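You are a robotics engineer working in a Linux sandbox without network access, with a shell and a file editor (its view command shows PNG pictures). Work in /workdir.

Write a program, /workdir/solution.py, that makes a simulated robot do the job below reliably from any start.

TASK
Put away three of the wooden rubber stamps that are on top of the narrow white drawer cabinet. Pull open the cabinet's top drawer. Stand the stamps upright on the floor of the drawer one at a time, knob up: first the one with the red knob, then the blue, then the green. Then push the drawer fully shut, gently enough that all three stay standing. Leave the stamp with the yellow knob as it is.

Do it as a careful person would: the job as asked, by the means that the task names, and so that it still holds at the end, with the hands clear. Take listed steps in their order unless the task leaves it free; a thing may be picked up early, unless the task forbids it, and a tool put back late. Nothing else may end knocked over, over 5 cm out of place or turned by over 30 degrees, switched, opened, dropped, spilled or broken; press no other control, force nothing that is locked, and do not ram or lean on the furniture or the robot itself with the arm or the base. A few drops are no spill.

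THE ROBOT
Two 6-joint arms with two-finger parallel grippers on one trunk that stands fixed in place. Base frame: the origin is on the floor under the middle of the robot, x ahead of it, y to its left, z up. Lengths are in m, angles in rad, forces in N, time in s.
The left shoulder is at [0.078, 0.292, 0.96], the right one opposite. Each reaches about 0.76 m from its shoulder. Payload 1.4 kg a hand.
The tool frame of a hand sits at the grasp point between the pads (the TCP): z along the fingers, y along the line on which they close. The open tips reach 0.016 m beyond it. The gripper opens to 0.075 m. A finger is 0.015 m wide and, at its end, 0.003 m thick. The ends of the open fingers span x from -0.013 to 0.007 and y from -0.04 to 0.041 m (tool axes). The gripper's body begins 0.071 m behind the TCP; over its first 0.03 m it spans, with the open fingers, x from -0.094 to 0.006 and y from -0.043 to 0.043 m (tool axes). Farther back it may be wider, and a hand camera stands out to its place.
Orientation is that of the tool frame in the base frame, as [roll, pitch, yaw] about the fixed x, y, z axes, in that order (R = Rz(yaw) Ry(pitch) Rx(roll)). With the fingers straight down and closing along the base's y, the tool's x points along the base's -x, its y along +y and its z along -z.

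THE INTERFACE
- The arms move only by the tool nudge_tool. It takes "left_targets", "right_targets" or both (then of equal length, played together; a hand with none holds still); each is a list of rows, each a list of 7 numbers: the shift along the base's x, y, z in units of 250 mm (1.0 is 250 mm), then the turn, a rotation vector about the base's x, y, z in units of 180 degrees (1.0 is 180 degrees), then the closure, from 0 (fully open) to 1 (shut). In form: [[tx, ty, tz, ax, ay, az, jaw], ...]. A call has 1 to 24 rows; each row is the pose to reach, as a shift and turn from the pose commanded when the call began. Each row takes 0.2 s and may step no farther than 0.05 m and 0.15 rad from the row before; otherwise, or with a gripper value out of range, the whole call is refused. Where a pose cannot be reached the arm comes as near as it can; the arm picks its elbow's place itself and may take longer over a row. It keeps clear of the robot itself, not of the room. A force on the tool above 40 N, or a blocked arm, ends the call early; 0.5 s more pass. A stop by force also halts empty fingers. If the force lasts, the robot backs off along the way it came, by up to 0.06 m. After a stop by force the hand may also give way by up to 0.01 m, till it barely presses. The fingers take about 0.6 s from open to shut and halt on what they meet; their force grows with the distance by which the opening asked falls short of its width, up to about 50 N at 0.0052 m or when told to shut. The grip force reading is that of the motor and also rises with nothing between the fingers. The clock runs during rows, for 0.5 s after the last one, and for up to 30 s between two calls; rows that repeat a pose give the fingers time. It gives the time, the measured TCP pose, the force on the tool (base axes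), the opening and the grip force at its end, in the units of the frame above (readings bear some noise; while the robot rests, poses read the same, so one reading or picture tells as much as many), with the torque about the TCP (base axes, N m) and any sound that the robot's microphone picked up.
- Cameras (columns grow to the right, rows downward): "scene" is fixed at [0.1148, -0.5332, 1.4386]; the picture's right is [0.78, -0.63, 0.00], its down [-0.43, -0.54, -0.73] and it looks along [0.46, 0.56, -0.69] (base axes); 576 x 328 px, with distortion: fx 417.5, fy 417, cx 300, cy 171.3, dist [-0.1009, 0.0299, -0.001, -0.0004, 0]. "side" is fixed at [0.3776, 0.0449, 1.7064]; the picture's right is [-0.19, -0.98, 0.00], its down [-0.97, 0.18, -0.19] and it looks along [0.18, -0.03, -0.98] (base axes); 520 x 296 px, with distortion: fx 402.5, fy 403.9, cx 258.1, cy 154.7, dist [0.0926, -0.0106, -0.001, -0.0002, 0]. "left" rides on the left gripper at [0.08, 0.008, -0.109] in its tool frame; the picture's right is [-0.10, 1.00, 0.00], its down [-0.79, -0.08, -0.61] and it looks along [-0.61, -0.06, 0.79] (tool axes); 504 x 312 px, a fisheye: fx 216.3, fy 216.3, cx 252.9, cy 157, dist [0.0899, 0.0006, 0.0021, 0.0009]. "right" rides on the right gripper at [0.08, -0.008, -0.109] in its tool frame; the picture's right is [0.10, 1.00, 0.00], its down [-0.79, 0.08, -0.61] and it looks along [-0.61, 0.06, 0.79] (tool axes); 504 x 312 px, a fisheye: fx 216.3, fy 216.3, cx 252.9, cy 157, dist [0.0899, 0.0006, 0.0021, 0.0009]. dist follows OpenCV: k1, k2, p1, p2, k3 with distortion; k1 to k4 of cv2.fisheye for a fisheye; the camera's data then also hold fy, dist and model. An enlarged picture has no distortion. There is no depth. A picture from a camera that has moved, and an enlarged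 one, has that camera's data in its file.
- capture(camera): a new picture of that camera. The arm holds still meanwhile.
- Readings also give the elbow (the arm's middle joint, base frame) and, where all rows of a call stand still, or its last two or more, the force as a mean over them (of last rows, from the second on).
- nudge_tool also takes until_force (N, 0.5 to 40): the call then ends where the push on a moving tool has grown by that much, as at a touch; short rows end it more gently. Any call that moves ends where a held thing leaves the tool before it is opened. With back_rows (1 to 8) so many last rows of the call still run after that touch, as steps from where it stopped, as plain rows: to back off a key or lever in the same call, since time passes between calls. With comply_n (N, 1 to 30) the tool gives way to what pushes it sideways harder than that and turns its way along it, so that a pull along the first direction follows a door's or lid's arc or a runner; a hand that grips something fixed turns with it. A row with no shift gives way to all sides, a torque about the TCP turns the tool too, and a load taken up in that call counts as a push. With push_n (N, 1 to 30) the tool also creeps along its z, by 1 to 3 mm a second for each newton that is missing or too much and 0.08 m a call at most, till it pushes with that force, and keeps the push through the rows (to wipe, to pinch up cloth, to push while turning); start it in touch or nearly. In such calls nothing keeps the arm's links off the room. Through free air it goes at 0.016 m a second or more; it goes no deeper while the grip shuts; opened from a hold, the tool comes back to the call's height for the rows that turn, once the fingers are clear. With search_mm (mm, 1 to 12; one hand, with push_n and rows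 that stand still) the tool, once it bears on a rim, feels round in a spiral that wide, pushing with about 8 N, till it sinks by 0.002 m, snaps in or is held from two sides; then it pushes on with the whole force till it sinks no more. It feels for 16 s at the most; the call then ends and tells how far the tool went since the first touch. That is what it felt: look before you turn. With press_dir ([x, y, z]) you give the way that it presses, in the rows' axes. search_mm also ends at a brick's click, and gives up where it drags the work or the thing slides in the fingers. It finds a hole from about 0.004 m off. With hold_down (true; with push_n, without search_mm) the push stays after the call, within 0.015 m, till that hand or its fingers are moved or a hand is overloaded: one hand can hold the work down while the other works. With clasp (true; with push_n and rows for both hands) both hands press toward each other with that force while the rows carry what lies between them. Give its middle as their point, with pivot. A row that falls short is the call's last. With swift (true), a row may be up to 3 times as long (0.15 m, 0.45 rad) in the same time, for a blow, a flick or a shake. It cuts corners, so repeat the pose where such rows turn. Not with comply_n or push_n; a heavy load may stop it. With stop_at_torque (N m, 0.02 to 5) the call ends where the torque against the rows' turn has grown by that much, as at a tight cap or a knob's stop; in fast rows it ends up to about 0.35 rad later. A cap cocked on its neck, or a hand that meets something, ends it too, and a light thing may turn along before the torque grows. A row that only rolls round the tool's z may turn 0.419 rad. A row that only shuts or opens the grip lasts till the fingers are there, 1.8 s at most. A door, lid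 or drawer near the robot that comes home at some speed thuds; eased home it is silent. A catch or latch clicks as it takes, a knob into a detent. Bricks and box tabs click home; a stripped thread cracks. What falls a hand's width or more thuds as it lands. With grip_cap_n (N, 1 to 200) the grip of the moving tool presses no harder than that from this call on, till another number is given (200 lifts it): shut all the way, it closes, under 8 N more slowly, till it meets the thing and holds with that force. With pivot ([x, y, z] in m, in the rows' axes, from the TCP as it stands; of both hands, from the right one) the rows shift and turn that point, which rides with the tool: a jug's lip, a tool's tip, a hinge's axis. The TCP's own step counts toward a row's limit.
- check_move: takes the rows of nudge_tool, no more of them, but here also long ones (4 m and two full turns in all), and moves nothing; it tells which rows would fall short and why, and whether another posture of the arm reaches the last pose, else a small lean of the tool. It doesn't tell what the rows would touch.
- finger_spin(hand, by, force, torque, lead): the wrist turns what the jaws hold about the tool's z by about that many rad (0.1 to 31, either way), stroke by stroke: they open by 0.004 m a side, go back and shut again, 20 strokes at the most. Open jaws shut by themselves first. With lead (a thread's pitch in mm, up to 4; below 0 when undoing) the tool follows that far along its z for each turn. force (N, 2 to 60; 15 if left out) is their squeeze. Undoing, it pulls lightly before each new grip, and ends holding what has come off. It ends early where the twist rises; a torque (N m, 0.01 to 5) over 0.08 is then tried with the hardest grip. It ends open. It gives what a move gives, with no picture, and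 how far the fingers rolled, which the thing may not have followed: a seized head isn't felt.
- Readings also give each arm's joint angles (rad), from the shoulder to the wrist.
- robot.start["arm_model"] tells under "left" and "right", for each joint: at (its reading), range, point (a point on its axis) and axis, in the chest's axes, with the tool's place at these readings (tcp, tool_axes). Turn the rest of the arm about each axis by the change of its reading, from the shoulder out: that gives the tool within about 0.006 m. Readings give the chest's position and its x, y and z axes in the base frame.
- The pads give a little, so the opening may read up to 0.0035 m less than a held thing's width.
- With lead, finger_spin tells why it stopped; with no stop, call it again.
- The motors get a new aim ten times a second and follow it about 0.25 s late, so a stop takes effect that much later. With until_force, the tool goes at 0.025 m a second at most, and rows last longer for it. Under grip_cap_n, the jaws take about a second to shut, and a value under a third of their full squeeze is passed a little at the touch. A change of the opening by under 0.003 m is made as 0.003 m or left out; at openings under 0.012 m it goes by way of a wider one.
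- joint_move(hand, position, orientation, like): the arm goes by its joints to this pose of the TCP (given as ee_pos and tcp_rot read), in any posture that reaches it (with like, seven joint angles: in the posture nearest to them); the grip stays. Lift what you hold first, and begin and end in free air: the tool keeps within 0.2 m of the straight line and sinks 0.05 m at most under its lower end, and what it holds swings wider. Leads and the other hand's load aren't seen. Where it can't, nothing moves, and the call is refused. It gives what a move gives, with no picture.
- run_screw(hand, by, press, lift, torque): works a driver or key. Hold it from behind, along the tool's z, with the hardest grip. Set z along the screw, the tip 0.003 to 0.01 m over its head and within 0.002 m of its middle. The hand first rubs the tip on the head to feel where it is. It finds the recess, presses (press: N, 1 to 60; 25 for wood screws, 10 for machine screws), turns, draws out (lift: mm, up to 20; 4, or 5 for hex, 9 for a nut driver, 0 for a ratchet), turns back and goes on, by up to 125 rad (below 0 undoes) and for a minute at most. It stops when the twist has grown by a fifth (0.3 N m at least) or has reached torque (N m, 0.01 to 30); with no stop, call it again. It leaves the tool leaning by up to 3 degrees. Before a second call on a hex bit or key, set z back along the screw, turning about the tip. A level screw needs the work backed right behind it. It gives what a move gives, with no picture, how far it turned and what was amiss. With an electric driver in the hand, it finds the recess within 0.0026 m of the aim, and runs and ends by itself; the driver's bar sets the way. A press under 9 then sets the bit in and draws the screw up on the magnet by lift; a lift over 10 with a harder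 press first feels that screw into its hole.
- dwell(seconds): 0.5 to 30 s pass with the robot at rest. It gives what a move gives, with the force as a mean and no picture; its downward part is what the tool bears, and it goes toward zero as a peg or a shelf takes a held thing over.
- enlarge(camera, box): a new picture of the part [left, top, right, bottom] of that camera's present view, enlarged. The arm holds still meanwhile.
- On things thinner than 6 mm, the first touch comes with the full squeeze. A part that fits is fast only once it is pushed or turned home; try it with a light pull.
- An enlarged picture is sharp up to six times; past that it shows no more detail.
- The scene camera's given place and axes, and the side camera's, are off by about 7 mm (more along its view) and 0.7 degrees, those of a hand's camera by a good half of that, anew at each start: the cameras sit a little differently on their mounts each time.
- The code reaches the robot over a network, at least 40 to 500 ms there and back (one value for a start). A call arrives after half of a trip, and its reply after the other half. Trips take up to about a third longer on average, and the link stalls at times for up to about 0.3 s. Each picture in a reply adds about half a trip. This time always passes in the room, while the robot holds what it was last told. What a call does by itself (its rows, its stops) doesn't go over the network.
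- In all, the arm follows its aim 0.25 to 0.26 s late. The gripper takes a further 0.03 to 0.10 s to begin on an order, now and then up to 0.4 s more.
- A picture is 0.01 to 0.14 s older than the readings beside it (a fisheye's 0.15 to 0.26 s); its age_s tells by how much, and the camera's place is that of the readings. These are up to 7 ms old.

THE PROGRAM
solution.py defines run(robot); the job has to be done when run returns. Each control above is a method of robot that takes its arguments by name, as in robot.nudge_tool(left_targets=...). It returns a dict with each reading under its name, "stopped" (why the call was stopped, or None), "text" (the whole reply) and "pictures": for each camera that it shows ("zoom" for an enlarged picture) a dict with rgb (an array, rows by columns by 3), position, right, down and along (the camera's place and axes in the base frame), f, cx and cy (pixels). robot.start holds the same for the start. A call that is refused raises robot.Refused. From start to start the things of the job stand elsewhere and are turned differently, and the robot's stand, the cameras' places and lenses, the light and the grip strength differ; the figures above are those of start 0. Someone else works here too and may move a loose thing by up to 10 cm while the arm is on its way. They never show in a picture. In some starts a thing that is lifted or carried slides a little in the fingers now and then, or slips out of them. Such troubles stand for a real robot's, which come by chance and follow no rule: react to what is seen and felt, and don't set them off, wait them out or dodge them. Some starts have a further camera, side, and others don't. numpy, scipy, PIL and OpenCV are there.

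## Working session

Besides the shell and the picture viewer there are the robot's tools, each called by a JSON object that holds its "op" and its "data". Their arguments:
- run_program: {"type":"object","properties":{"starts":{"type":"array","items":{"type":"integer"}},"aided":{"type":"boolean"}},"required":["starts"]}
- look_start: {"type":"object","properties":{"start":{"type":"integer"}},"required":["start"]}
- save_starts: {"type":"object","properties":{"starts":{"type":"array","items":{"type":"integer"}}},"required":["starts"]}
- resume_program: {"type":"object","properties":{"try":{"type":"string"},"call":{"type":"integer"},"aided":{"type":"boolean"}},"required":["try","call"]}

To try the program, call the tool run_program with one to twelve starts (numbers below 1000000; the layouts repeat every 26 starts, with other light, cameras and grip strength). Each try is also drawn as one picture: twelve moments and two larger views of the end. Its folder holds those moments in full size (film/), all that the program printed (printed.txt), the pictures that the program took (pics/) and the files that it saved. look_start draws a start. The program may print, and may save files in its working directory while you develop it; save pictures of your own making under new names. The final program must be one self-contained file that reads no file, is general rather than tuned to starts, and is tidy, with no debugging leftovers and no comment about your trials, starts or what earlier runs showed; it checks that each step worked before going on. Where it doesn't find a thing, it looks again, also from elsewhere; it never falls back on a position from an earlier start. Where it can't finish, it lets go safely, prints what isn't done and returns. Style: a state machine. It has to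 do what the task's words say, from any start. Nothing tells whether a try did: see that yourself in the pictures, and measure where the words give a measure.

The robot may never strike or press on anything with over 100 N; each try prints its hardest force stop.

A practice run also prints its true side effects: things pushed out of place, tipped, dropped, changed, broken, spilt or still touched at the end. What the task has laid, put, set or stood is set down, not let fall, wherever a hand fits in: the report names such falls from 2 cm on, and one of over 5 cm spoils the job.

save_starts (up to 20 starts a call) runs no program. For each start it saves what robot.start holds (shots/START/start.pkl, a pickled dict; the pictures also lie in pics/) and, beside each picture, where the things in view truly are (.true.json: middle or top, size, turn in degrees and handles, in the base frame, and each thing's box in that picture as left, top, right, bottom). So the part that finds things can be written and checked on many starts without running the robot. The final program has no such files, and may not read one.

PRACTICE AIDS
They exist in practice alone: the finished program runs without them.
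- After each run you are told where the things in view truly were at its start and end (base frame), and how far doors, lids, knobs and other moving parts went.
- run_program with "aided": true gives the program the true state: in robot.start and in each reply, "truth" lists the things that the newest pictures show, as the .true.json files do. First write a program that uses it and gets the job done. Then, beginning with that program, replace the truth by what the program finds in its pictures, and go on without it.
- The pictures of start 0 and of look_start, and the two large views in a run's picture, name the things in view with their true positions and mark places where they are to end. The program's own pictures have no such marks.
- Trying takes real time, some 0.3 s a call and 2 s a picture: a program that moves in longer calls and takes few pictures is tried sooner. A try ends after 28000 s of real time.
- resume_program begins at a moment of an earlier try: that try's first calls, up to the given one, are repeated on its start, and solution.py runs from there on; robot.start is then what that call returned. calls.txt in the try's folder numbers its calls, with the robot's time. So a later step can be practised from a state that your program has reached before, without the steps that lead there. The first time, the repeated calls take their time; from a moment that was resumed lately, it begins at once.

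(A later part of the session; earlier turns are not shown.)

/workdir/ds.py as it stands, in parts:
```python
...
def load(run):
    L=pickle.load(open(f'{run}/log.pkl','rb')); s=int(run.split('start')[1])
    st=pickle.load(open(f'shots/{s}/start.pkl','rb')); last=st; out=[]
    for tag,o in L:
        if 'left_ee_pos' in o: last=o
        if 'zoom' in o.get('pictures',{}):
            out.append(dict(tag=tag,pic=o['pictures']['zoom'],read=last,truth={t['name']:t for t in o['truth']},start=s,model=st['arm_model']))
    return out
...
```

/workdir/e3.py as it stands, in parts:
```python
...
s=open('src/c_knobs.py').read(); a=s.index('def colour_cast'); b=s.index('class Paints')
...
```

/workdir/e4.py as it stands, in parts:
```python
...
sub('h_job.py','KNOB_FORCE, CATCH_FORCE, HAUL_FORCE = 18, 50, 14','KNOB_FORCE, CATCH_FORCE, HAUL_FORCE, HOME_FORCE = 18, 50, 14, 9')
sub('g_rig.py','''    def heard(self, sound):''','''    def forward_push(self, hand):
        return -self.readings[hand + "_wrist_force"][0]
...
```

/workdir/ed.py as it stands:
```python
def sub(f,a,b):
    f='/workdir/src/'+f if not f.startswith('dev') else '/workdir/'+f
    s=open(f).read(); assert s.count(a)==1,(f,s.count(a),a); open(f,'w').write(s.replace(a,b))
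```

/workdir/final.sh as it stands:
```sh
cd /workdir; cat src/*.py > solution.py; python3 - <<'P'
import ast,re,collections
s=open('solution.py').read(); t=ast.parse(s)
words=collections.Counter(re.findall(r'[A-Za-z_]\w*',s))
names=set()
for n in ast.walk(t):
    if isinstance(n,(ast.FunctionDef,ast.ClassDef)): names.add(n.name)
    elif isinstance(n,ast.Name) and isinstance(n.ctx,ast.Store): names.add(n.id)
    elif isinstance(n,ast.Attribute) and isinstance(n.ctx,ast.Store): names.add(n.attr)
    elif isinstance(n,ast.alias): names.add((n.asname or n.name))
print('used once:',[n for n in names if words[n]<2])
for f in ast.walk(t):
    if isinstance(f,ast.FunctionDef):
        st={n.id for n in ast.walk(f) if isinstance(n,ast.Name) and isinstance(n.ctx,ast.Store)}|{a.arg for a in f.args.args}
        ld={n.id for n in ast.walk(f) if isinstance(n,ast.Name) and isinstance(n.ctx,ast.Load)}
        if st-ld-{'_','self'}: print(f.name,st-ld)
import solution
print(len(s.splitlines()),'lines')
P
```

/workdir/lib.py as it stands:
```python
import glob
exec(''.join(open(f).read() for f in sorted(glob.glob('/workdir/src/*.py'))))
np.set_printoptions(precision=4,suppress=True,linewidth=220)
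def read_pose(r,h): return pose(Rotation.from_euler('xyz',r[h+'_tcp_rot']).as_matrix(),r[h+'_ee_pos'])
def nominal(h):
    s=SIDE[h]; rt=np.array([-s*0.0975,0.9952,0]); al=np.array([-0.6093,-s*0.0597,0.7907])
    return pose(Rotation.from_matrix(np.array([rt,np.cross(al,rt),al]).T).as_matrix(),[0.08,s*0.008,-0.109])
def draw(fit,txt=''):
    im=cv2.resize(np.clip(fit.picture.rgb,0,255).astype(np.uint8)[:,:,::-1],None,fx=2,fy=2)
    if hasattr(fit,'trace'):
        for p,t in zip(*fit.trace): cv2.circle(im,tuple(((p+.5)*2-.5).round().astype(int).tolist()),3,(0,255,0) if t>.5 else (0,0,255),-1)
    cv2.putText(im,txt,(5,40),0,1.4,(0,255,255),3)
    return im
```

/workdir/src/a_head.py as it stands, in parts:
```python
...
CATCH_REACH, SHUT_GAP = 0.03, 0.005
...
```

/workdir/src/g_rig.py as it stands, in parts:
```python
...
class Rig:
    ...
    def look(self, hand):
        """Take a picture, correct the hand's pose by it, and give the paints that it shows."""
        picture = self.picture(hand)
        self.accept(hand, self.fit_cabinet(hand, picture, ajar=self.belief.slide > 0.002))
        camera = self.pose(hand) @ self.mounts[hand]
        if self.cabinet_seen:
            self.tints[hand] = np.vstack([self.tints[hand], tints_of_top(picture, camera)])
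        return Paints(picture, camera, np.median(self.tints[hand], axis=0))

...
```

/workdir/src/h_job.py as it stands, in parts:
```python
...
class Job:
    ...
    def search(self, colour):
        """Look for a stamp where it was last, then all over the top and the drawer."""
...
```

{"op": "run_program", "data": {"starts": [555,669,697,716,721,736,631,709,727,626,647,47]}}

```text
start 555: the program ran to its end; ended at 228 s after 141 calls; force stops 0; side effects: none; picture: runs/033_start555/film.png
truly, at the start (base frame, m): top drawer middle [0.715, 0.03, 0.537], slid to 0.0 (shut 0.0, open 0.315); thanks stamp middle [0.63, 0.08, 0.648], turned 76.0 degrees; for you stamp middle [0.676, -0.028, 0.648], turned 61.0 degrees; hello stamp middle [0.641, -0.098, 0.648], turned 12.0 degrees; green-backed scouring sponge middle [0.53, 0.275, 0.756]; wooden gift tag middle [0.41, 0.405, 0.741], turned -85.0 degrees; paint brush middle [0.58, 0.346, 0.745], turned 3.0 degrees; wooden plaque middle [0.54, 0.435, 0.743], turned -86.0 degrees; paint pot lid middle [0.67, 0.285, 0.776], turned -90.0 degrees; wooden gift tag middle [0.415, 0.5, 0.741], turned -96.0 degrees; paint pot middle [0.67, 0.285, 0.76], turned -90.0 degrees; rinsing jar middle [0.77, 0.285, 0.782], turned -90.0 degrees; eraser middle [0.55, 0.56, 0.745], turned -22.0 degrees
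truly, at the end (base frame, m): top drawer middle [0.714, 0.03, 0.537], slid to 0.0003 (shut 0.0, open 0.315); thanks stamp middle [0.82, 0.087, 0.543], turned 113.0 degrees; for you stamp middle [0.782, 0.029, 0.543], turned 47.0 degrees; hello stamp middle [0.817, -0.03, 0.543], turned -18.0 degrees; wooden gift tag middle [0.41, 0.405, 0.741], turned -85.0 degrees; wooden gift tag middle [0.415, 0.5, 0.741], turned -96.0 degrees; green-backed scouring sponge middle [0.53, 0.275, 0.756]; wooden plaque middle [0.54, 0.435, 0.743], turned -86.0 degrees; paint brush middle [0.58, 0.346, 0.745], turned 3.0 degrees; paper folding stick middle [0.435, 0.625, 0.743], turned -4.0 degrees; eraser middle [0.55, 0.56, 0.745], turned -22.0 degrees; paint pot lid middle [0.67, 0.285, 0.776], turned -90.0 degrees; paint pot middle [0.67, 0.285, 0.76], turned -90.0 degrees; glue stick cap middle [0.555, 0.635, 0.816], turned -90.0 degrees; glue stick middle [0.555, 0.635, 0.778], turned -90.0 degrees
truly, parts that move: top drawer slides from 0 (shut) to 315 (open) mm: 0 at the start, 0 to 263.5 on the way, 0.3 at the end; second drawer slides from 0 (shut) to 315 (open) mm: 0 at the start, 0 to 0 on the way, 0 at the end; third drawer slides from 0 (shut) to 315 (open) mm: 0 at the start, 0 to 0 on the way, 0 at the end; fourth drawer slides from 0 (shut) to 315 (open) mm: 0 at the start, 0 to 0 on the way, 0 at the end; gold ink pad lid turns from 0 (shut) to 120 (open) degrees: -0 at the start, -0 to -0 on the way, -0 at the end
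The red, blue and green stamps stand in the top drawer, and it is shut.

start 669: the program ran to its end; ended at 235 s after 142 calls; force stops 0; side effects: none; picture: runs/033_start669/film.png
truly, at the start (base frame, m): top drawer middle [0.715, 0.03, 0.537], slid to 0.0 (shut 0.0, open 0.315); thanks stamp middle [0.64, 0.069, 0.648], turned -156.0 degrees; for you stamp middle [0.66, 0.004, 0.648], turned -30.0 degrees; hello stamp middle [0.669, -0.086, 0.648], turned 74.0 degrees; green-backed scouring sponge middle [0.53, 0.275, 0.756]; wooden gift tag middle [0.41, 0.405, 0.741], turned -85.0 degrees; paint brush middle [0.58, 0.346, 0.745], turned 3.0 degrees; paint pot lid middle [0.67, 0.285, 0.776], turned -90.0 degrees; paint pot middle [0.67, 0.285, 0.76], turned -90.0 degrees; wooden plaque middle [0.54, 0.435, 0.743], turned -86.0 degrees; wooden gift tag middle [0.415, 0.5, 0.741], turned -96.0 degrees; rinsing jar middle [0.77, 0.285, 0.782], turned -90.0 degrees; gold ink pad lid middle [0.74, 0.417, 0.755], turned to -0.0 degrees (shut 0.0, open 120.0); congrats stamp middle [0.76, 0.03, 0.648], turned -90.0 degrees; gold ink pad middle [0.744, 0.417, 0.746], turned -90.0 degrees; eraser middle [0.55, 0.56, 0.745], turned -22.0 degrees
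truly, at the end (base frame, m): top drawer middle [0.714, 0.03, 0.537], slid to 0.0001 (shut 0.0, open 0.315); thanks stamp middle [0.812, 0.091, 0.543], turned -119.0 degrees; for you stamp middle [0.777, 0.027, 0.543], turned -30.0 degrees; hello stamp middle [0.813, -0.03, 0.543], turned 37.0 degrees; wooden gift tag middle [0.41, 0.405, 0.741], turned -85.0 degrees; wooden gift tag middle [0.415, 0.5, 0.741], turned -96.0 degrees; green-backed scouring sponge middle [0.53, 0.275, 0.756]; wooden plaque middle [0.54, 0.435, 0.743], turned -86.0 degrees; paint brush middle [0.58, 0.346, 0.745], turned 3.0 degrees; paper folding stick middle [0.435, 0.625, 0.743], turned -4.0 degrees; eraser middle [0.55, 0.56, 0.745], turned -22.0 degrees; paint pot lid middle [0.67, 0.285, 0.776], turned -90.0 degrees; paint pot middle [0.67, 0.285, 0.76], turned -90.0 degrees; glue stick cap middle [0.555, 0.635, 0.816], turned -90.0 degrees; glue stick middle [0.555, 0.635, 0.778], turned -90.0 degrees
truly, parts that move: top drawer slides from 0 (shut) to 315 (open) mm: 0 at the start, 0 to 258.7 on the way, 0.1 at the end; gold ink pad lid turns from 0 (shut) to 120 (open) degrees: -0 at the start, -0 to -0 on the way, -0 at the end; second drawer slides from 0 (shut) to 315 (open) mm: 0 at the start, 0 to 0 on the way, 0 at the end; third drawer slides from 0 (shut) to 315 (open) mm: 0 at the start, 0 to 0 on the way, 0 at the end; fourth drawer slides from 0 (shut) to 315 (open) mm: 0 at the start, 0 to 0 on the way, 0 at the end; fifth drawer slides from 0 (shut) to 315 (open) mm: 0 at the start, 0 to 0 on the way, 0 at the end
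The red, blue and green stamps stand in the top drawer, and it is shut.

start 697: the program ran to its end; ended at 220 s after 144 calls; force stops 0; side effects: none; picture: runs/033_start697/film.png
truly, at the start (base frame, m): top drawer middle [0.765, 0.03, 0.537], slid to 0.0 (shut 0.0, open 0.315); thanks stamp middle [0.684, 0.102, 0.648], turned -144.0 degrees; for you stamp middle [0.706, 0.043, 0.648], turned -146.0 degrees; hello stamp middle [0.67, -0.05, 0.648], turned -112.0 degrees; green-backed scouring sponge middle [0.58, 0.275, 0.756]; wooden gift tag middle [0.46, 0.405, 0.741], turned -85.0 degrees; paint brush middle [0.63, 0.346, 0.745], turned 3.0 degrees; wooden plaque middle [0.59, 0.435, 0.743], turned -86.0 degrees; wooden gift tag middle [0.465, 0.5, 0.741], turned -96.0 degrees; paint pot lid middle [0.72, 0.285, 0.776], turned -90.0 degrees; paint pot middle [0.72, 0.285, 0.76], turned -90.0 degrees; eraser middle [0.6, 0.56, 0.745], turned -22.0 degrees; paper folding stick middle [0.485, 0.625, 0.743], turned -4.0 degrees; rinsing jar middle [0.82, 0.285, 0.782], turned -90.0 degrees; gold ink pad lid middle [0.79, 0.417, 0.755], turned to -0.0 degrees (shut 0.0, open 120.0); gold ink pad middle [0.794, 0.417, 0.746], turned -90.0 degrees
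truly, at the end (base frame, m): top drawer middle [0.765, 0.03, 0.537], slid to 0.0001 (shut 0.0, open 0.315); thanks stamp middle [0.853, 0.089, 0.543], turned -106.0 degrees; for you stamp middle [0.833, 0.029, 0.543], turned -138.0 degrees; hello stamp middle [0.849, -0.03, 0.543], turned -142.0 degrees; wooden gift tag middle [0.46, 0.405, 0.741], turned -85.0 degrees; wooden gift tag middle [0.465, 0.5, 0.741], turned -96.0 degrees; green-backed scouring sponge middle [0.58, 0.275, 0.756]; wooden plaque middle [0.59, 0.435, 0.743], turned -86.0 degrees; paint brush middle [0.63, 0.346, 0.745], turned 3.0 degrees; paper folding stick middle [0.485, 0.625, 0.743], turned -4.0 degrees; eraser middle [0.6, 0.56, 0.745], turned -22.0 degrees; paint pot lid middle [0.72, 0.285, 0.776], turned -90.0 degrees; glue stick cap middle [0.605, 0.635, 0.816], turned -90.0 degrees; paint pot middle [0.72, 0.285, 0.76], turned -90.0 degrees; glue stick middle [0.605, 0.635, 0.778], turned -90.0 degrees
truly, parts that move: top drawer slides from 0 (shut) to 315 (open) mm: 0 at the start, 0 to 262 on the way, 0.1 at the end; gold ink pad lid turns from 0 (shut) to 120 (open) degrees: -0 at the start, -0 to -0 on the way, -0 at the end; second drawer slides from 0 (shut) to 315 (open) mm: 0 at the start, 0 to 0 on the way, 0 at the end; third drawer slides from 0 (shut) to 315 (open) mm: 0 at the start, 0 to 0 on the way, 0 at the end; fourth drawer slides from 0 (shut) to 315 (open) mm: 0 at the start, 0 to 0 on the way, 0 at the end; fifth drawer slides from 0 (shut) to 315 (open) mm: 0 at the start, 0 to 0 on the way, 0 at the end
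The red, blue and green stamps stand in the top drawer, and it is shut.

start 716: the program ran to its end; ended at 236 s after 139 calls; force stops 0; side effects: none; picture: runs/033_start716/film.png
truly, at the start (base frame, m): top drawer middle [0.715, 0.08, 0.537], slid to 0.0 (shut 0.0, open 0.315); thanks stamp middle [0.634, 0.166, 0.648], turned 135.0 degrees; for you stamp middle [0.639, 0.092, 0.648], turned -151.0 degrees; hello stamp middle [0.688, 0.03, 0.648], turned -49.0 degrees; green-backed scouring sponge middle [0.53, 0.325, 0.756]; wooden gift tag middle [0.41, 0.455, 0.741], turned -85.0 degrees; paint brush middle [0.58, 0.396, 0.745], turned 3.0 degrees; wooden plaque middle [0.54, 0.485, 0.743], turned -86.0 degrees; paint pot lid middle [0.67, 0.335, 0.776], turned -90.0 degrees; paint pot middle [0.67, 0.335, 0.76], turned -90.0 degrees; wooden gift tag middle [0.415, 0.55, 0.741], turned -96.0 degrees; eraser middle [0.55, 0.61, 0.745], turned -22.0 degrees; rinsing jar middle [0.77, 0.335, 0.782], turned -90.0 degrees; gold ink pad lid middle [0.74, 0.467, 0.755], turned to -0.0 degrees (shut 0.0, open 120.0); gold ink pad middle [0.744, 0.467, 0.746], turned -90.0 degrees; paper folding stick middle [0.435, 0.675, 0.743], turned -4.0 degrees
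truly, at the end (base frame, m): top drawer middle [0.715, 0.08, 0.537], slid to 0.0 (shut 0.0, open 0.315); thanks stamp middle [0.811, 0.14, 0.543], turned 172.0 degrees; for you stamp middle [0.776, 0.079, 0.543], turned -158.0 degrees; hello stamp middle [0.814, 0.018, 0.543], turned -79.0 degrees; wooden gift tag middle [0.41, 0.455, 0.741], turned -85.0 degrees; green-backed scouring sponge middle [0.53, 0.325, 0.756]; wooden gift tag middle [0.415, 0.55, 0.741], turned -96.0 degrees; wooden plaque middle [0.54, 0.485, 0.743], turned -86.0 degrees; paint brush middle [0.58, 0.396, 0.745], turned 3.0 degrees; paint pot lid middle [0.67, 0.335, 0.776], turned -90.0 degrees; paint pot middle [0.67, 0.335, 0.76], turned -90.0 degrees; eraser middle [0.55, 0.61, 0.745], turned -22.0 degrees; paper folding stick middle [0.435, 0.675, 0.743], turned -4.0 degrees; glue stick cap middle [0.555, 0.685, 0.816], turned -90.0 degrees
truly, parts that move: top drawer slides from 0 (shut) to 315 (open) mm: 0 at the start, 0 to 259.8 on the way, 0 at the end; gold ink pad lid turns from 0 (shut) to 120 (open) degrees: -0 at the start, -0 to -0 on the way, -0 at the end; second drawer slides from 0 (shut) to 315 (open) mm: 0 at the start, 0 to 0 on the way, 0 at the end; third drawer slides from 0 (shut) to 315 (open) mm: 0 at the start, 0 to 0 on the way, 0 at the end; fourth drawer slides from 0 (shut) to 315 (open) mm: 0 at the start, 0 to 0 on the way, 0 at the end; fifth drawer slides from 0 (shut) to 315 (open) mm: 0 at the start, 0 to 0 on the way, 0 at the end
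The red, blue and green stamps stand in the top drawer, and it is shut.

start 721: the program ran to its end; ended at 235 s after 147 calls; force stops 0; side effects: none; picture: runs/033_start721/film.png
truly, at the start (base frame, m): top drawer middle [0.715, 0.03, 0.537], slid to 0.0 (shut 0.0, open 0.315); thanks stamp middle [0.64, 0.069, 0.648], turned -156.0 degrees; for you stamp middle [0.66, 0.004, 0.648], turned -30.0 degrees; hello stamp middle [0.669, -0.086, 0.648], turned 74.0 degrees; green-backed scouring sponge middle [0.53, 0.275, 0.756]; wooden gift tag middle [0.41, 0.405, 0.741], turned -85.0 degrees; paint brush middle [0.58, 0.346, 0.745], turned 3.0 degrees; wooden plaque middle [0.54, 0.435, 0.743], turned -86.0 degrees; wooden gift tag middle [0.415, 0.5, 0.741], turned -96.0 degrees; paint pot lid middle [0.67, 0.285, 0.776], turned -90.0 degrees; paint pot middle [0.67, 0.285, 0.76], turned -90.0 degrees
truly, at the end (base frame, m): top drawer middle [0.715, 0.03, 0.537], slid to 0.0001 (shut 0.0, open 0.315); thanks stamp middle [0.823, 0.085, 0.543], turned -125.0 degrees; for you stamp middle [0.779, 0.032, 0.543], turned -30.0 degrees; hello stamp middle [0.816, -0.026, 0.543], turned 39.0 degrees; wooden gift tag middle [0.41, 0.405, 0.741], turned -85.0 degrees; wooden gift tag middle [0.415, 0.5, 0.741], turned -96.0 degrees; green-backed scouring sponge middle [0.53, 0.275, 0.756]; wooden plaque middle [0.54, 0.435, 0.743], turned -86.0 degrees; paint brush middle [0.58, 0.346, 0.745], turned 3.0 degrees; paper folding stick middle [0.435, 0.625, 0.743], turned -4.0 degrees; eraser middle [0.55, 0.56, 0.745], turned -22.0 degrees; paint pot lid middle [0.67, 0.285, 0.776], turned -90.0 degrees; paint pot middle [0.67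, 0.285, 0.76], turned -90.0 degrees; glue stick cap middle [0.555, 0.635, 0.816], turned -90.0 degrees; glue stick middle [0.555, 0.635, 0.778], turned -90.0 degrees
truly, parts that move: top drawer slides from 0 (shut) to 315 (open) mm: 0 at the start, 0 to 262.5 on the way, 0.1 at the end; second drawer slides from 0 (shut) to 315 (open) mm: 0 at the start, 0 to 0 on the way, 0 at the end; third drawer slides from 0 (shut) to 315 (open) mm: 0 at the start, 0 to 0 on the way, 0 at the end; fourth drawer slides from 0 (shut) to 315 (open) mm: 0 at the start, 0 to 0 on the way, 0 at the end; gold ink pad lid turns from 0 (shut) to 120 (open) degrees: -0 at the start, -0 to -0 on the way, -0 at the end
The red, blue and green stamps stand in the top drawer, and it is shut.

start 736: the program ran to its end; ended at 224 s after 145 calls; force stops 0; side effects: none; picture: runs/033_start736/film.png
truly, at the start (base frame, m): top drawer middle [0.715, 0.08, 0.537], slid to 0.0 (shut 0.0, open 0.315); thanks stamp middle [0.665, 0.193, 0.648], turned 175.0 degrees; for you stamp middle [0.617, 0.136, 0.648], turned 58.0 degrees; hello stamp middle [0.638, 0.002, 0.648], turned -101.0 degrees; green-backed scouring sponge middle [0.53, 0.325, 0.756]; wooden gift tag middle [0.41, 0.455, 0.741], turned -85.0 degrees; paint brush middle [0.58, 0.396, 0.745], turned 3.0 degrees; paint pot lid middle [0.67, 0.335, 0.776], turned -90.0 degrees; wooden plaque middle [0.54, 0.485, 0.743], turned -86.0 degrees; wooden gift tag middle [0.415, 0.55, 0.741], turned -96.0 degrees; paint pot middle [0.67, 0.335, 0.76], turned -90.0 degrees
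truly, at the end (base frame, m): top drawer middle [0.715, 0.08, 0.537], slid to 0.0 (shut 0.0, open 0.315); thanks stamp middle [0.81, 0.143, 0.543], turned -178.0 degrees; for you stamp middle [0.788, 0.08, 0.543], turned 73.0 degrees; hello stamp middle [0.743, 0.019, 0.543], turned -130.0 degrees; wooden gift tag middle [0.41, 0.455, 0.741], turned -85.0 degrees; green-backed scouring sponge middle [0.53, 0.325, 0.756]; wooden gift tag middle [0.415, 0.55, 0.741], turned -96.0 degrees; wooden plaque middle [0.54, 0.485, 0.743], turned -86.0 degrees; paint brush middle [0.58, 0.396, 0.745], turned 3.0 degrees; paint pot lid middle [0.67, 0.335, 0.776], turned -90.0 degrees; paint pot middle [0.67, 0.335, 0.76], turned -90.0 degrees; eraser middle [0.55, 0.61, 0.745], turned -22.0 degrees; paper folding stick middle [0.435, 0.675, 0.743], turned -4.0 degrees; glue stick cap middle [0.555, 0.685, 0.816], turned -90.0 degrees
truly, parts that move: top drawer slides from 0 (shut) to 315 (open) mm: 0 at the start, 0 to 252.5 on the way, 0 at the end; second drawer slides from 0 (shut) to 315 (open) mm: 0 at the start, 0 to 0 on the way, 0 at the end; third drawer slides from 0 (shut) to 315 (open) mm: 0 at the start, 0 to 0 on the way, 0 at the end; fourth drawer slides from 0 (shut) to 315 (open) mm: 0 at the start, 0 to 0 on the way, 0 at the end; gold ink pad lid turns from 0 (shut) to 120 (open) degrees: -0 at the start, -0 to -0 on the way, -0 at the end
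The red, blue and green stamps stand in the top drawer, and it is shut.

start 631: the program ran to its end; ended at 225 s after 141 calls; force stops 0; side effects: none; picture: runs/033_start631/film.png
truly, at the start (base frame, m): top drawer middle [0.715, 0.08, 0.537], slid to 0.0 (shut 0.0, open 0.315); thanks stamp middle [0.685, 0.112, 0.648], turned 6.0 degrees; for you stamp middle [0.621, 0.049, 0.648], turned 13.0 degrees; hello stamp middle [0.638, -0.038, 0.648], turned 58.0 degrees; green-backed scouring sponge middle [0.53, 0.325, 0.756]; wooden gift tag middle [0.41, 0.455, 0.741], turned -85.0 degrees; paint brush middle [0.58, 0.396, 0.745], turned 3.0 degrees; paint pot lid middle [0.67, 0.335, 0.776], turned -90.0 degrees; wooden plaque middle [0.54, 0.485, 0.743], turned -86.0 degrees; paint pot middle [0.67, 0.335, 0.76], turned -90.0 degrees; wooden gift tag middle [0.415, 0.55, 0.741], turned -96.0 degrees; rinsing jar middle [0.77, 0.335, 0.782], turned -90.0 degrees; eraser middle [0.55, 0.61, 0.745], turned -22.0 degrees; gold ink pad lid middle [0.74, 0.467, 0.755], turned to -0.0 degrees (shut 0.0, open 120.0); gold ink pad middle [0.744, 0.467, 0.746], turned -90.0 degrees; paper folding stick middle [0.435, 0.675, 0.743], turned -4.0 degrees
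truly, at the end (base frame, m): top drawer middle [0.715, 0.08, 0.537], slid to 0.0 (shut 0.0, open 0.315); thanks stamp middle [0.81, 0.141, 0.543], turned 43.0 degrees; for you stamp middle [0.795, 0.079, 0.543], turned 28.0 degrees; hello stamp middle [0.742, 0.021, 0.543], turned 35.0 degrees; wooden gift tag middle [0.41, 0.455, 0.741], turned -85.0 degrees; green-backed scouring sponge middle [0.53, 0.325, 0.756]; wooden gift tag middle [0.415, 0.55, 0.741], turned -96.0 degrees; wooden plaque middle [0.54, 0.485, 0.743], turned -86.0 degrees; paint brush middle [0.58, 0.396, 0.745], turned 3.0 degrees; paint pot lid middle [0.67, 0.335, 0.776], turned -90.0 degrees; paint pot middle [0.67, 0.335, 0.76], turned -90.0 degrees; eraser middle [0.55, 0.61, 0.745], turned -22.0 degrees; paper folding stick middle [0.435, 0.675, 0.743], turned -4.0 degrees; glue stick cap middle [0.555, 0.685, 0.816], turned -90.0 degrees
truly, parts that move: top drawer slides from 0 (shut) to 315 (open) mm: 0 at the start, 0 to 254.8 on the way, 0 at the end; gold ink pad lid turns from 0 (shut) to 120 (open) degrees: -0 at the start, -0 to -0 on the way, -0 at the end; second drawer slides from 0 (shut) to 315 (open) mm: 0 at the start, 0 to 0 on the way, 0 at the end; third drawer slides from 0 (shut) to 315 (open) mm: 0 at the start, 0 to 0 on the way, 0 at the end; fourth drawer slides from 0 (shut) to 315 (open) mm: 0 at the start, 0 to 0 on the way, 0 at the end; fifth drawer slides from 0 (shut) to 315 (open) mm: 0 at the start, 0 to 0 on the way, 0 at the end
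The red, blue and green stamps stand in the top drawer, and it is shut.

start 709: the program ran to its end; ended at 229 s after 141 calls; force stops 0; side effects: none; picture: runs/033_start709/film.png
truly, at the start (base frame, m): top drawer middle [0.715, 0.08, 0.537], slid to 0.0 (shut 0.0, open 0.315); thanks stamp middle [0.685, 0.112, 0.648], turned 6.0 degrees; for you stamp middle [0.621, 0.049, 0.648], turned 13.0 degrees; hello stamp middle [0.638, -0.038, 0.648], turned 58.0 degrees; green-backed scouring sponge middle [0.53, 0.325, 0.756]; wooden gift tag middle [0.41, 0.455, 0.741], turned -85.0 degrees; paint brush middle [0.58, 0.396, 0.745], turned 3.0 degrees; paint pot lid middle [0.67, 0.335, 0.776], turned -90.0 degrees; paint pot middle [0.67, 0.335, 0.76], turned -90.0 degrees; wooden plaque middle [0.54, 0.485, 0.743], turned -86.0 degrees; wooden gift tag middle [0.415, 0.55, 0.741], turned -96.0 degrees; rinsing jar middle [0.77, 0.335, 0.782], turned -90.0 degrees
truly, at the end (base frame, m): top drawer middle [0.715, 0.08, 0.537], slid to 0.0 (shut 0.0, open 0.315); thanks stamp middle [0.815, 0.137, 0.543], turned 44.0 degrees; for you stamp middle [0.78, 0.077, 0.543], turned 13.0 degrees; hello stamp middle [0.742, 0.021, 0.543], turned 35.0 degrees; wooden gift tag middle [0.41, 0.455, 0.741], turned -85.0 degrees; green-backed scouring sponge middle [0.53, 0.325, 0.756]; wooden gift tag middle [0.415, 0.55, 0.741], turned -96.0 degrees; wooden plaque middle [0.54, 0.485, 0.743], turned -86.0 degrees; paint brush middle [0.58, 0.396, 0.745], turned 3.0 degrees; paint pot lid middle [0.67, 0.335, 0.776], turned -90.0 degrees; paint pot middle [0.67, 0.335, 0.76], turned -90.0 degrees; eraser middle [0.55, 0.61, 0.745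], turned -22.0 degrees; paper folding stick middle [0.435, 0.675, 0.743], turned -4.0 degrees; glue stick cap middle [0.555, 0.685, 0.816], turned -90.0 degrees
truly, parts that move: top drawer slides from 0 (shut) to 315 (open) mm: 0 at the start, 0 to 257.3 on the way, 0 at the end; second drawer slides from 0 (shut) to 315 (open) mm: 0 at the start, 0 to 0 on the way, 0 at the end; third drawer slides from 0 (shut) to 315 (open) mm: 0 at the start, 0 to 0 on the way, 0 at the end; fourth drawer slides from 0 (shut) to 315 (open) mm: 0 at the start, 0 to 0 on the way, 0 at the end; gold ink pad lid turns from 0 (shut) to 120 (open) degrees: -0 at the start, -0 to -0 on the way, -0 at the end
The red, blue and green stamps stand in the top drawer, and it is shut.

start 727: the program ran to its end; ended at 237 s after 148 calls; force stops 0; side effects: none; picture: runs/033_start727/film.png
truly, at the start (base frame, m): top drawer middle [0.715, 0.03, 0.537], slid to 0.0 (shut 0.0, open 0.315); thanks stamp middle [0.629, 0.113, 0.648], turned 55.0 degrees; for you stamp middle [0.686, 0.08, 0.648], turned -80.0 degrees; hello stamp middle [0.69, -0.055, 0.648], turned -42.0 degrees; green-backed scouring sponge middle [0.53, 0.275, 0.756]; wooden gift tag middle [0.41, 0.405, 0.741], turned -85.0 degrees; paint brush middle [0.58, 0.346, 0.745], turned 3.0 degrees; wooden plaque middle [0.54, 0.435, 0.743], turned -86.0 degrees; wooden gift tag middle [0.415, 0.5, 0.741], turned -96.0 degrees; paint pot lid middle [0.67, 0.285, 0.776], turned -90.0 degrees; paint pot middle [0.67, 0.285, 0.76], turned -90.0 degrees; eraser middle [0.55, 0.56, 0.745], turned -22.0 degrees; rinsing jar middle [0.77, 0.285, 0.782], turned -90.0 degrees
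truly, at the end (base frame, m): top drawer middle [0.715, 0.03, 0.537], slid to 0.0 (shut 0.0, open 0.315); thanks stamp middle [0.815, 0.09, 0.543], turned 93.0 degrees; for you stamp middle [0.798, 0.03, 0.543], turned -65.0 degrees; hello stamp middle [0.797, -0.028, 0.543], turned -86.0 degrees; wooden gift tag middle [0.41, 0.405, 0.741], turned -85.0 degrees; green-backed scouring sponge middle [0.53, 0.275, 0.756]; wooden gift tag middle [0.415, 0.5, 0.741], turned -96.0 degrees; wooden plaque middle [0.54, 0.435, 0.743], turned -86.0 degrees; paint brush middle [0.58, 0.346, 0.745], turned 3.0 degrees; paper folding stick middle [0.435, 0.625, 0.743], turned -4.0 degrees; eraser middle [0.55, 0.56, 0.745], turned -22.0 degrees; paint pot lid middle [0.67, 0.285, 0.776], turned -90.0 degrees; paint pot middle [0.67, 0.285, 0.76], turned -90.0 degrees; glue stick cap middle [0.555, 0.635, 0.816], turned -90.0 degrees; glue stick middle [0.555, 0.635, 0.778], turned -90.0 degrees
truly, parts that move: top drawer slides from 0 (shut) to 315 (open) mm: 0 at the start, 0 to 258.4 on the way, 0 at the end; second drawer slides from 0 (shut) to 315 (open) mm: 0 at the start, 0 to 0 on the way, 0 at the end; third drawer slides from 0 (shut) to 315 (open) mm: 0 at the start, 0 to 0 on the way, 0 at the end; fourth drawer slides from 0 (shut) to 315 (open) mm: 0 at the start, 0 to 0 on the way, 0 at the end; gold ink pad lid turns from 0 (shut) to 120 (open) degrees: -0 at the start, -0 to -0 on the way, -0 at the end; fifth drawer slides from 0 (shut) to 315 (open) mm: 0 at the start, 0 to 0 on the way, 0 at the end
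The red, blue and green stamps stand in the top drawer, and it is shut.

start 626: the program ran to its end; ended at 227 s after 136 calls; force stops 0; side effects: none; picture: runs/033_start626/film.png
truly, at the start (base frame, m): top drawer middle [0.665, 0.03, 0.537], slid to 0.0 (shut 0.0, open 0.315); thanks stamp middle [0.581, 0.091, 0.648], turned -142.0 degrees; for you stamp middle [0.569, -0.009, 0.648], turned 28.0 degrees; hello stamp middle [0.609, -0.077, 0.648], turned 85.0 degrees; green-backed scouring sponge middle [0.48, 0.275, 0.756]; wooden gift tag middle [0.36, 0.405, 0.741], turned -85.0 degrees; paint brush middle [0.53, 0.346, 0.745], turned 3.0 degrees; paint pot lid middle [0.62, 0.285, 0.776], turned -90.0 degrees; paint pot middle [0.62, 0.285, 0.76], turned -90.0 degrees; wooden plaque middle [0.49, 0.435, 0.743], turned -86.0 degrees; wooden gift tag middle [0.365, 0.5, 0.741], turned -96.0 degrees; rinsing jar middle [0.72, 0.285, 0.782], turned -90.0 degrees; congrats stamp middle [0.695, 0.03, 0.648], turned -90.0 degrees; gold ink pad lid middle [0.69, 0.417, 0.755], turned to -0.0 degrees (shut 0.0, open 120.0); eraser middle [0.5, 0.56, 0.745], turned -22.0 degrees; gold ink pad middle [0.694, 0.417, 0.746], turned -90.0 degrees
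truly, at the end (base frame, m): top drawer middle [0.664, 0.03, 0.537], slid to 0.0004 (shut 0.0, open 0.315); thanks stamp middle [0.744, 0.091, 0.543], turned -143.0 degrees; for you stamp middle [0.744, 0.03, 0.543], turned 11.0 degrees; hello stamp middle [0.714, -0.027, 0.543], turned 24.0 degrees; wooden gift tag middle [0.36, 0.405, 0.741], turned -85.0 degrees; green-backed scouring sponge middle [0.48, 0.275, 0.756]; wooden gift tag middle [0.365, 0.5, 0.741], turned -96.0 degrees; wooden plaque middle [0.49, 0.435, 0.743], turned -86.0 degrees; paint brush middle [0.53, 0.346, 0.745], turned 3.0 degrees; paint pot lid middle [0.62, 0.285, 0.776], turned -90.0 degrees; paint pot middle [0.62, 0.285, 0.76], turned -90.0 degrees; eraser middle [0.5, 0.56, 0.745], turned -22.0 degrees; paper folding stick middle [0.385, 0.625, 0.743], turned -4.0 degrees; glue stick cap middle [0.505, 0.635, 0.816], turned -90.0 degrees; glue stick middle [0.505, 0.635, 0.778], turned -90.0 degrees; gold ink pad lid middle [0.69, 0.417, 0.755], turned to -0.0 degrees (shut 0.0, open 120.0)
truly, parts that move: top drawer slides from 0 (shut) to 315 (open) mm: 0 at the start, 0 to 243.3 on the way, 0.4 at the end; gold ink pad lid turns from 0 (shut) to 120 (open) degrees: -0 at the start, -0 to -0 on the way, -0 at the end; second drawer slides from 0 (shut) to 315 (open) mm: 0 at the start, 0 to 0 on the way, 0 at the end; third drawer slides from 0 (shut) to 315 (open) mm: 0 at the start, 0 to 0 on the way, 0 at the end; fourth drawer slides from 0 (shut) to 315 (open) mm: 0 at the start, 0 to 0 on the way, 0 at the end
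The red, blue and green stamps stand in the top drawer, and it is shut.

start 647: the program ran to its end; ended at 216 s after 142 calls; force stops 0; side effects: none; picture: runs/033_start647/film.png
truly, at the start (base frame, m): top drawer middle [0.715, 0.08, 0.537], slid to 0.0 (shut 0.0, open 0.315); thanks stamp middle [0.69, 0.139, 0.648], turned 19.0 degrees; for you stamp middle [0.634, 0.065, 0.648], turned 79.0 degrees; hello stamp middle [0.655, -0.025, 0.648], turned -134.0 degrees; green-backed scouring sponge middle [0.53, 0.325, 0.756]; wooden gift tag middle [0.41, 0.455, 0.741], turned -85.0 degrees; paint brush middle [0.58, 0.396, 0.745], turned 3.0 degrees; paint pot lid middle [0.67, 0.335, 0.776], turned -90.0 degrees; wooden plaque middle [0.54, 0.485, 0.743], turned -86.0 degrees; paint pot middle [0.67, 0.335, 0.76], turned -90.0 degrees; wooden gift tag middle [0.415, 0.55, 0.741], turned -96.0 degrees
truly, at the end (base frame, m): top drawer middle [0.715, 0.08, 0.537], slid to 0.0 (shut 0.0, open 0.315); thanks stamp middle [0.81, 0.14, 0.543], turned 57.0 degrees; for you stamp middle [0.795, 0.079, 0.543], turned 86.0 degrees; hello stamp middle [0.746, 0.02, 0.543], turned -149.0 degrees; wooden gift tag middle [0.41, 0.455, 0.741], turned -85.0 degrees; green-backed scouring sponge middle [0.53, 0.325, 0.756]; wooden gift tag middle [0.415, 0.55, 0.741], turned -96.0 degrees; wooden plaque middle [0.54, 0.485, 0.743], turned -86.0 degrees; paint brush middle [0.58, 0.396, 0.745], turned 3.0 degrees; paint pot lid middle [0.67, 0.335, 0.776], turned -90.0 degrees; paint pot middle [0.67, 0.335, 0.76], turned -90.0 degrees; eraser middle [0.55, 0.61, 0.745], turned -22.0 degrees; paper folding stick middle [0.435,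 0.675, 0.743], turned -4.0 degrees; glue stick cap middle [0.555, 0.685, 0.816], turned -90.0 degrees
truly, parts that move: top drawer slides from 0 (shut) to 315 (open) mm: 0 at the start, 0 to 255 on the way, 0 at the end; second drawer slides from 0 (shut) to 315 (open) mm: 0 at the start, 0 to 0 on the way, 0 at the end; third drawer slides from 0 (shut) to 315 (open) mm: 0 at the start, 0 to 0 on the way, 0 at the end; fourth drawer slides from 0 (shut) to 315 (open) mm: 0 at the start, 0 to 0 on the way, 0 at the end; gold ink pad lid turns from 0 (shut) to 120 (open) degrees: -0 at the start, -0 to -0 on the way, -0 at the end; fifth drawer slides from 0 (shut) to 315 (open) mm: 0 at the start, 0 to 0 on the way, 0 at the end
The red, blue and green stamps stand in the top drawer, and it is shut.

start 47: the program ran to its end; ended at 234 s after 153 calls; force stops 0; side effects: none; picture: runs/033_start47/film.png
truly, at the start (base frame, m): top drawer middle [0.765, 0.03, 0.537], slid to 0.0 (shut 0.0, open 0.315); thanks stamp middle [0.684, 0.102, 0.648], turned -144.0 degrees; for you stamp middle [0.706, 0.043, 0.648], turned -146.0 degrees; hello stamp middle [0.67, -0.05, 0.648], turned -112.0 degrees; green-backed scouring sponge middle [0.58, 0.275, 0.756]; wooden gift tag middle [0.46, 0.405, 0.741], turned -85.0 degrees; wooden gift tag middle [0.465, 0.5, 0.741], turned -96.0 degrees; paint brush middle [0.63, 0.346, 0.745], turned 3.0 degrees; wooden plaque middle [0.59, 0.435, 0.743], turned -86.0 degrees; paint pot lid middle [0.72, 0.285, 0.776], turned -90.0 degrees; paint pot middle [0.72, 0.285, 0.76], turned -90.0 degrees
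truly, at the end (base frame, m): top drawer middle [0.764, 0.03, 0.537], slid to 0.0002 (shut 0.0, open 0.315); thanks stamp middle [0.853, 0.086, 0.543], turned -106.0 degrees; for you stamp middle [0.828, 0.027, 0.543], turned -126.0 degrees; hello stamp middle [0.864, -0.03, 0.543], turned -142.0 degrees; wooden gift tag middle [0.46, 0.405, 0.741], turned -85.0 degrees; wooden gift tag middle [0.465, 0.5, 0.741], turned -96.0 degrees; green-backed scouring sponge middle [0.58, 0.275, 0.756]; wooden plaque middle [0.59, 0.435, 0.743], turned -86.0 degrees; paint brush middle [0.63, 0.346, 0.745], turned 3.0 degrees; paper folding stick middle [0.485, 0.625, 0.743], turned -4.0 degrees; eraser middle [0.6, 0.56, 0.745], turned -22.0 degrees; paint pot lid middle [0.72, 0.285, 0.776], turned -90.0 degrees; glue stick cap middle [0.605, 0.635, 0.816], turned -90.0 degrees; paint pot middle [0.72, 0.285, 0.76], turned -90.0 degrees; glue stick middle [0.605, 0.635, 0.778], turned -90.0 degrees
truly, parts that move: top drawer slides from 0 (shut) to 315 (open) mm: 0 at the start, 0 to 262.4 on the way, 0.2 at the end; second drawer slides from 0 (shut) to 315 (open) mm: 0 at the start, 0 to 0 on the way, 0 at the end; third drawer slides from 0 (shut) to 315 (open) mm: 0 at the start, 0 to 0 on the way, 0 at the end; fourth drawer slides from 0 (shut) to 315 (open) mm: 0 at the start, 0 to 0 on the way, 0 at the end; gold ink pad lid turns from 0 (shut) to 120 (open) degrees: -0 at the start, -0 to -0 on the way, -0 at the end; fifth drawer slides from 0 (shut) to 315 (open) mm: 0 at the start, 0 to 0 on the way, 0 at the end
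The red, blue and green stamps stand in the top drawer, and it is shut.
```

```bash
cd /workdir; python3 sm.py 033 | cut -c1-230; python3 - <<'E'
import glob,re
import numpy as np
for r in sorted(glob.glob('runs/033*')):
    L=open(r+'/log.txt').read().split('\n'); st=None; out=[]; sup=[]; near=[]
    for l in L:
        if l.startswith('=='): st=l.split()[1]
        m=re.search(r'LOOK \w ok=(\w+) sup(\S+) n(\d+)',l)
        if m: sup.append((float(m[2]),int(m[3]),st))
        if st=='push_drawer':
            m=re.search(r'd\[(\S+) .*at\[(\S+) .*F\[\s*(\S+) ',l)
            if m: out.append(f"{float(m[1]):.0f}:{m[2]}/{m[3]}{'C' if 'click' in l else ''}")
        if st=='gauge_drawer' and 'slide' in l: last=l.split('slide')[-1]
    print(r[5:].ljust(13),'first',sup[0][0],'min',min(sup),'fewest',min(s[1] for s in sup),'|',*out[-3:],'| gauge',last)
E
```

```text
033_start47 {} F {'pull_drawer': 21} C {'back_off': 7}
033_start555 {} F {'pull_drawer': 22} C {}
033_start626 {} F {'pull_drawer': 22} C {'take_handle': 5}
033_start631 {} F {'release_handle': 20} C {}
033_start647 {} F {'release_handle': 21} C {}
033_start669 {} F {'pull_drawer': 28} C {}
033_start697 {} F {} C {}
      approach:72 LOOK l ok=False sup0.42 n172 ch[-1.6 -0.1 0.0 0.1] [ 0.1 -0.   0.1] slide0.266
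033_start709 {} F {} C {}
033_start716 {} F {'push_drawer': 20} C {}
033_start721 {} F {} C {}
033_start727 {} F {} C {}
033_start736 {} F {} C {'take_handle': 4}
033_start47   first 0.95 min (0.49, 156, 'approach') fewest 108 | 3:-44.1/5 3:-42.8/-6C 2:-42.3/-3 | gauge -0.002
033_start555  first 0.81 min (0.53, 170, 'approach') fewest 102 | 8:-53.7/-3 8:-41.3/-6C 2:-41.0/-5 | gauge -0.002
033_start626  first 0.88 min (0.63, 265, 'take_handle') fewest 116 | 8:-49.7/1 3:-43.7/-2C 2:-42.9/-4 | gauge -0.002
033_start631  first 0.83 min (0.61, 156, 'approach') fewest 98 | 3:-35.5/0 3:-33.5/-8C 2:-33.4/-9 | gauge -0.002
033_start647  first 0.86 min (0.68, 170, 'approach') fewest 109 | 3:-43.2/-4 3:-39.3/1 3:-38.1/-10C | gauge -0.002
033_start669  first 0.94 min (0.56, 172, 'approach') fewest 114 | 8:-60.0/-6 8:-42.9/-3C 2:-42.5/-5 | gauge -0.002
033_start697  first 0.88 min (0.42, 172, 'approach') fewest 108 | 3:-42.2/2 3:-39.9/-7C 2:-39.7/-14 | gauge -0.002
033_start709  first 0.83 min (0.65, 155, 'approach') fewest 97 | 3:-37.6/6 3:-35.7/0C 2:-34.4/-7 | gauge -0.002
033_start716  first 0.86 min (0.46, 102, 'take_handle') fewest 102 | 3:-39.4/-3 3:-37.6/-6C 2:-37.3/-13 | gauge -0.003
033_start721  first 0.88 min (0.53, 257, 'take_handle') fewest 109 | 3:-45.8/2 3:-42.6/-3C 2:-41.9/-5 | gauge -0.002
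033_start727  first 0.93 min (0.61, 260, 'take_handle') fewest 111 | 3:-39.6/4 3:-38.3/-4C 2:-37.6/-8 | gauge -0.002
033_start736  first 0.83 min (0.51, 127, 'approach') fewest 110 | 3:-47.2/-4 3:-44.6/-4C 2:-43.2/-8 | gauge -0.002
```

```bash
cd /workdir; python3 - <<'E'
import glob,re,pickle,collections
import numpy as np
v=[]
for r in sorted(glob.glob('runs/01[4-9]*')+glob.glob('runs/0[23]*')):
    if not glob.glob(r+'/log.txt'): continue
    t=open(r+'/log.txt').read()
    if '== finish' not in t: continue
    L=pickle.load(open(r+'/log.pkl','rb')); p=[o for k,o in L if k=='pic'][-1]
    v.append(round(p['slide']*1000,1))
print(sorted(v))
E
grep -n SHUT_GAP src/*.py; python3 show.py 033_start697:72 033_start736:$(grep -m1 -B0 'sup0.51' runs/033_start736/log.txt | awk '{print $1}') 033_start716:$(grep -m1 'sup0.46' runs/033_start716/log.txt | awk '{print $1}')
```

```text
[-2.5, -2.5, -2.5, -2.4, -2.4, -2.4, -2.4, -2.3, -2.3, -2.3, -2.3, -2.3, -2.3, -2.2, -2.2, -2.2, -2.2, -2.2, -2.2, -2.2, -2.2, -2.2, -2.2, -2.2, -2.1, -2.1, -2.1, -2.1, -2.1, -2.1, -2.1, -2.1, -2.1, -2.1, -2.0, -2.0, -2.0, -2.0, -2.0, -1.9, -1.8, -1.8, -1.8, -1.8, -1.8, -1.5, -1.4, -1.0]
src/a_head.py:31:CATCH_REACH, SHUT_GAP = 0.03, 0.005
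src/h_job.py:232:        self.belief.assume(Belief.SLIDE, max(self.belief.slide, SHUT_GAP), 0.012)
src/h_job.py:240:        if self.belief.slide < SHUT_GAP:
```

View /workdir/v/s.png

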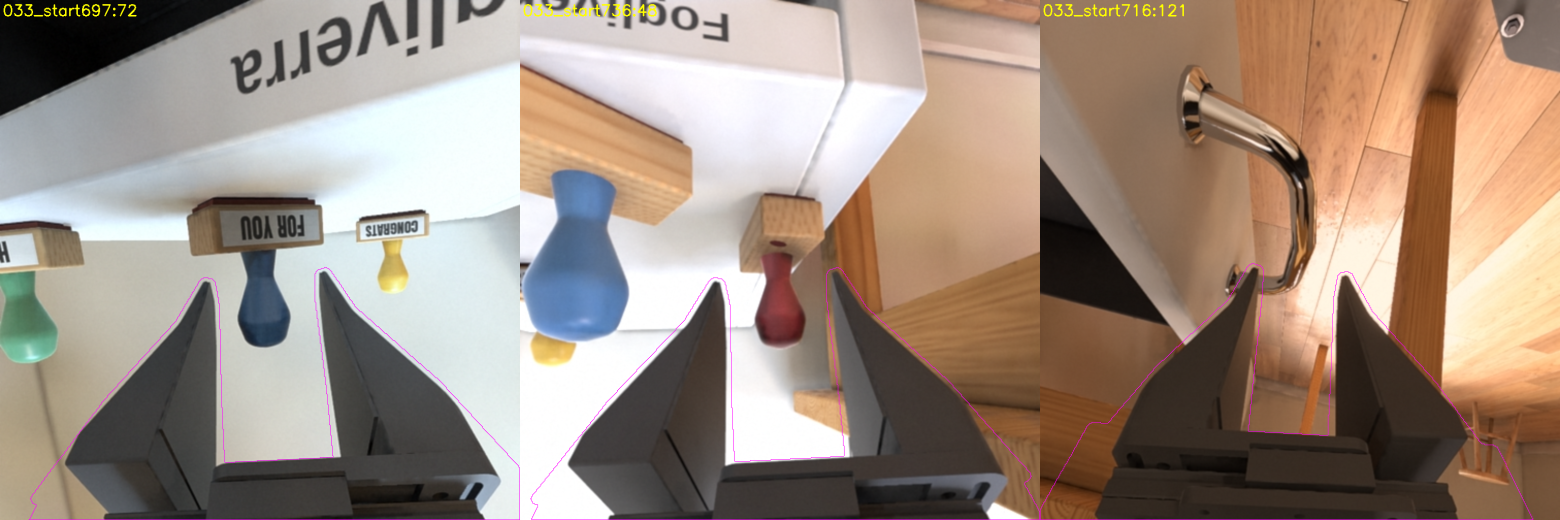

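```bash
cd /workdir; cat > e5.py <<'E'
from ed import sub
sub('a_head.py','CATCH_REACH, SHUT_GAP = 0.03, 0.005','CATCH_REACH, SHUT_GAP = 0.03, 0.002')
sub('h_job.py','max(self.belief.slide, SHUT_GAP), 0.012','max(self.belief.slide, 2 * SHUT_GAP), 0.012')
sub('g_rig.py','ajar=self.belief.slide > 0.002','ajar=self.belief.slide > SHUT_GAP')
E
python3 e5.py; sh final.sh; awk 'length>104' solution.py; grep -n -i -E "trace|pickle|open\(|DEV" solution.py; md5sum solution.py
python3 - <<'E'
import random,glob
used={int(r.split('start')[1]) for r in glob.glob('/workdir/runs/*')}|{int(r.split('/')[-1]) for r in glob.glob('/workdir/shots/*')}
random.seed(7); lay=list(range(26)); random.shuffle(lay)
S=[26*random.randrange(40,38000)+l for l in lay]; assert not used&set(S); print(S[:12],S[12:24],S[24:]); print([s%26 for s in S])
E
```

```text
used once: []
1593 lines
566:        return Stamp(head, axis, match, np.hypot(np.sqrt(np.trace(doubt)), 5 * distance) / 1000)
d1782f65a874a5c716204331d335c304  solution.py
[984395, 676941, 85536, 377736, 80399, 949570, 227956, 494513, 715233, 246836, 922337, 201757] [973845, 526672, 955682, 308990, 176639, 974335, 321155, 635587, 167052, 934337, 108024, 962688] [102600, 351972]
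[9, 5, 22, 8, 7, 24, 14, 19, 25, 18, 13, 23, 15, 16, 0, 6, 21, 11, 3, 17, 2, 1, 20, 12, 4, 10]
```

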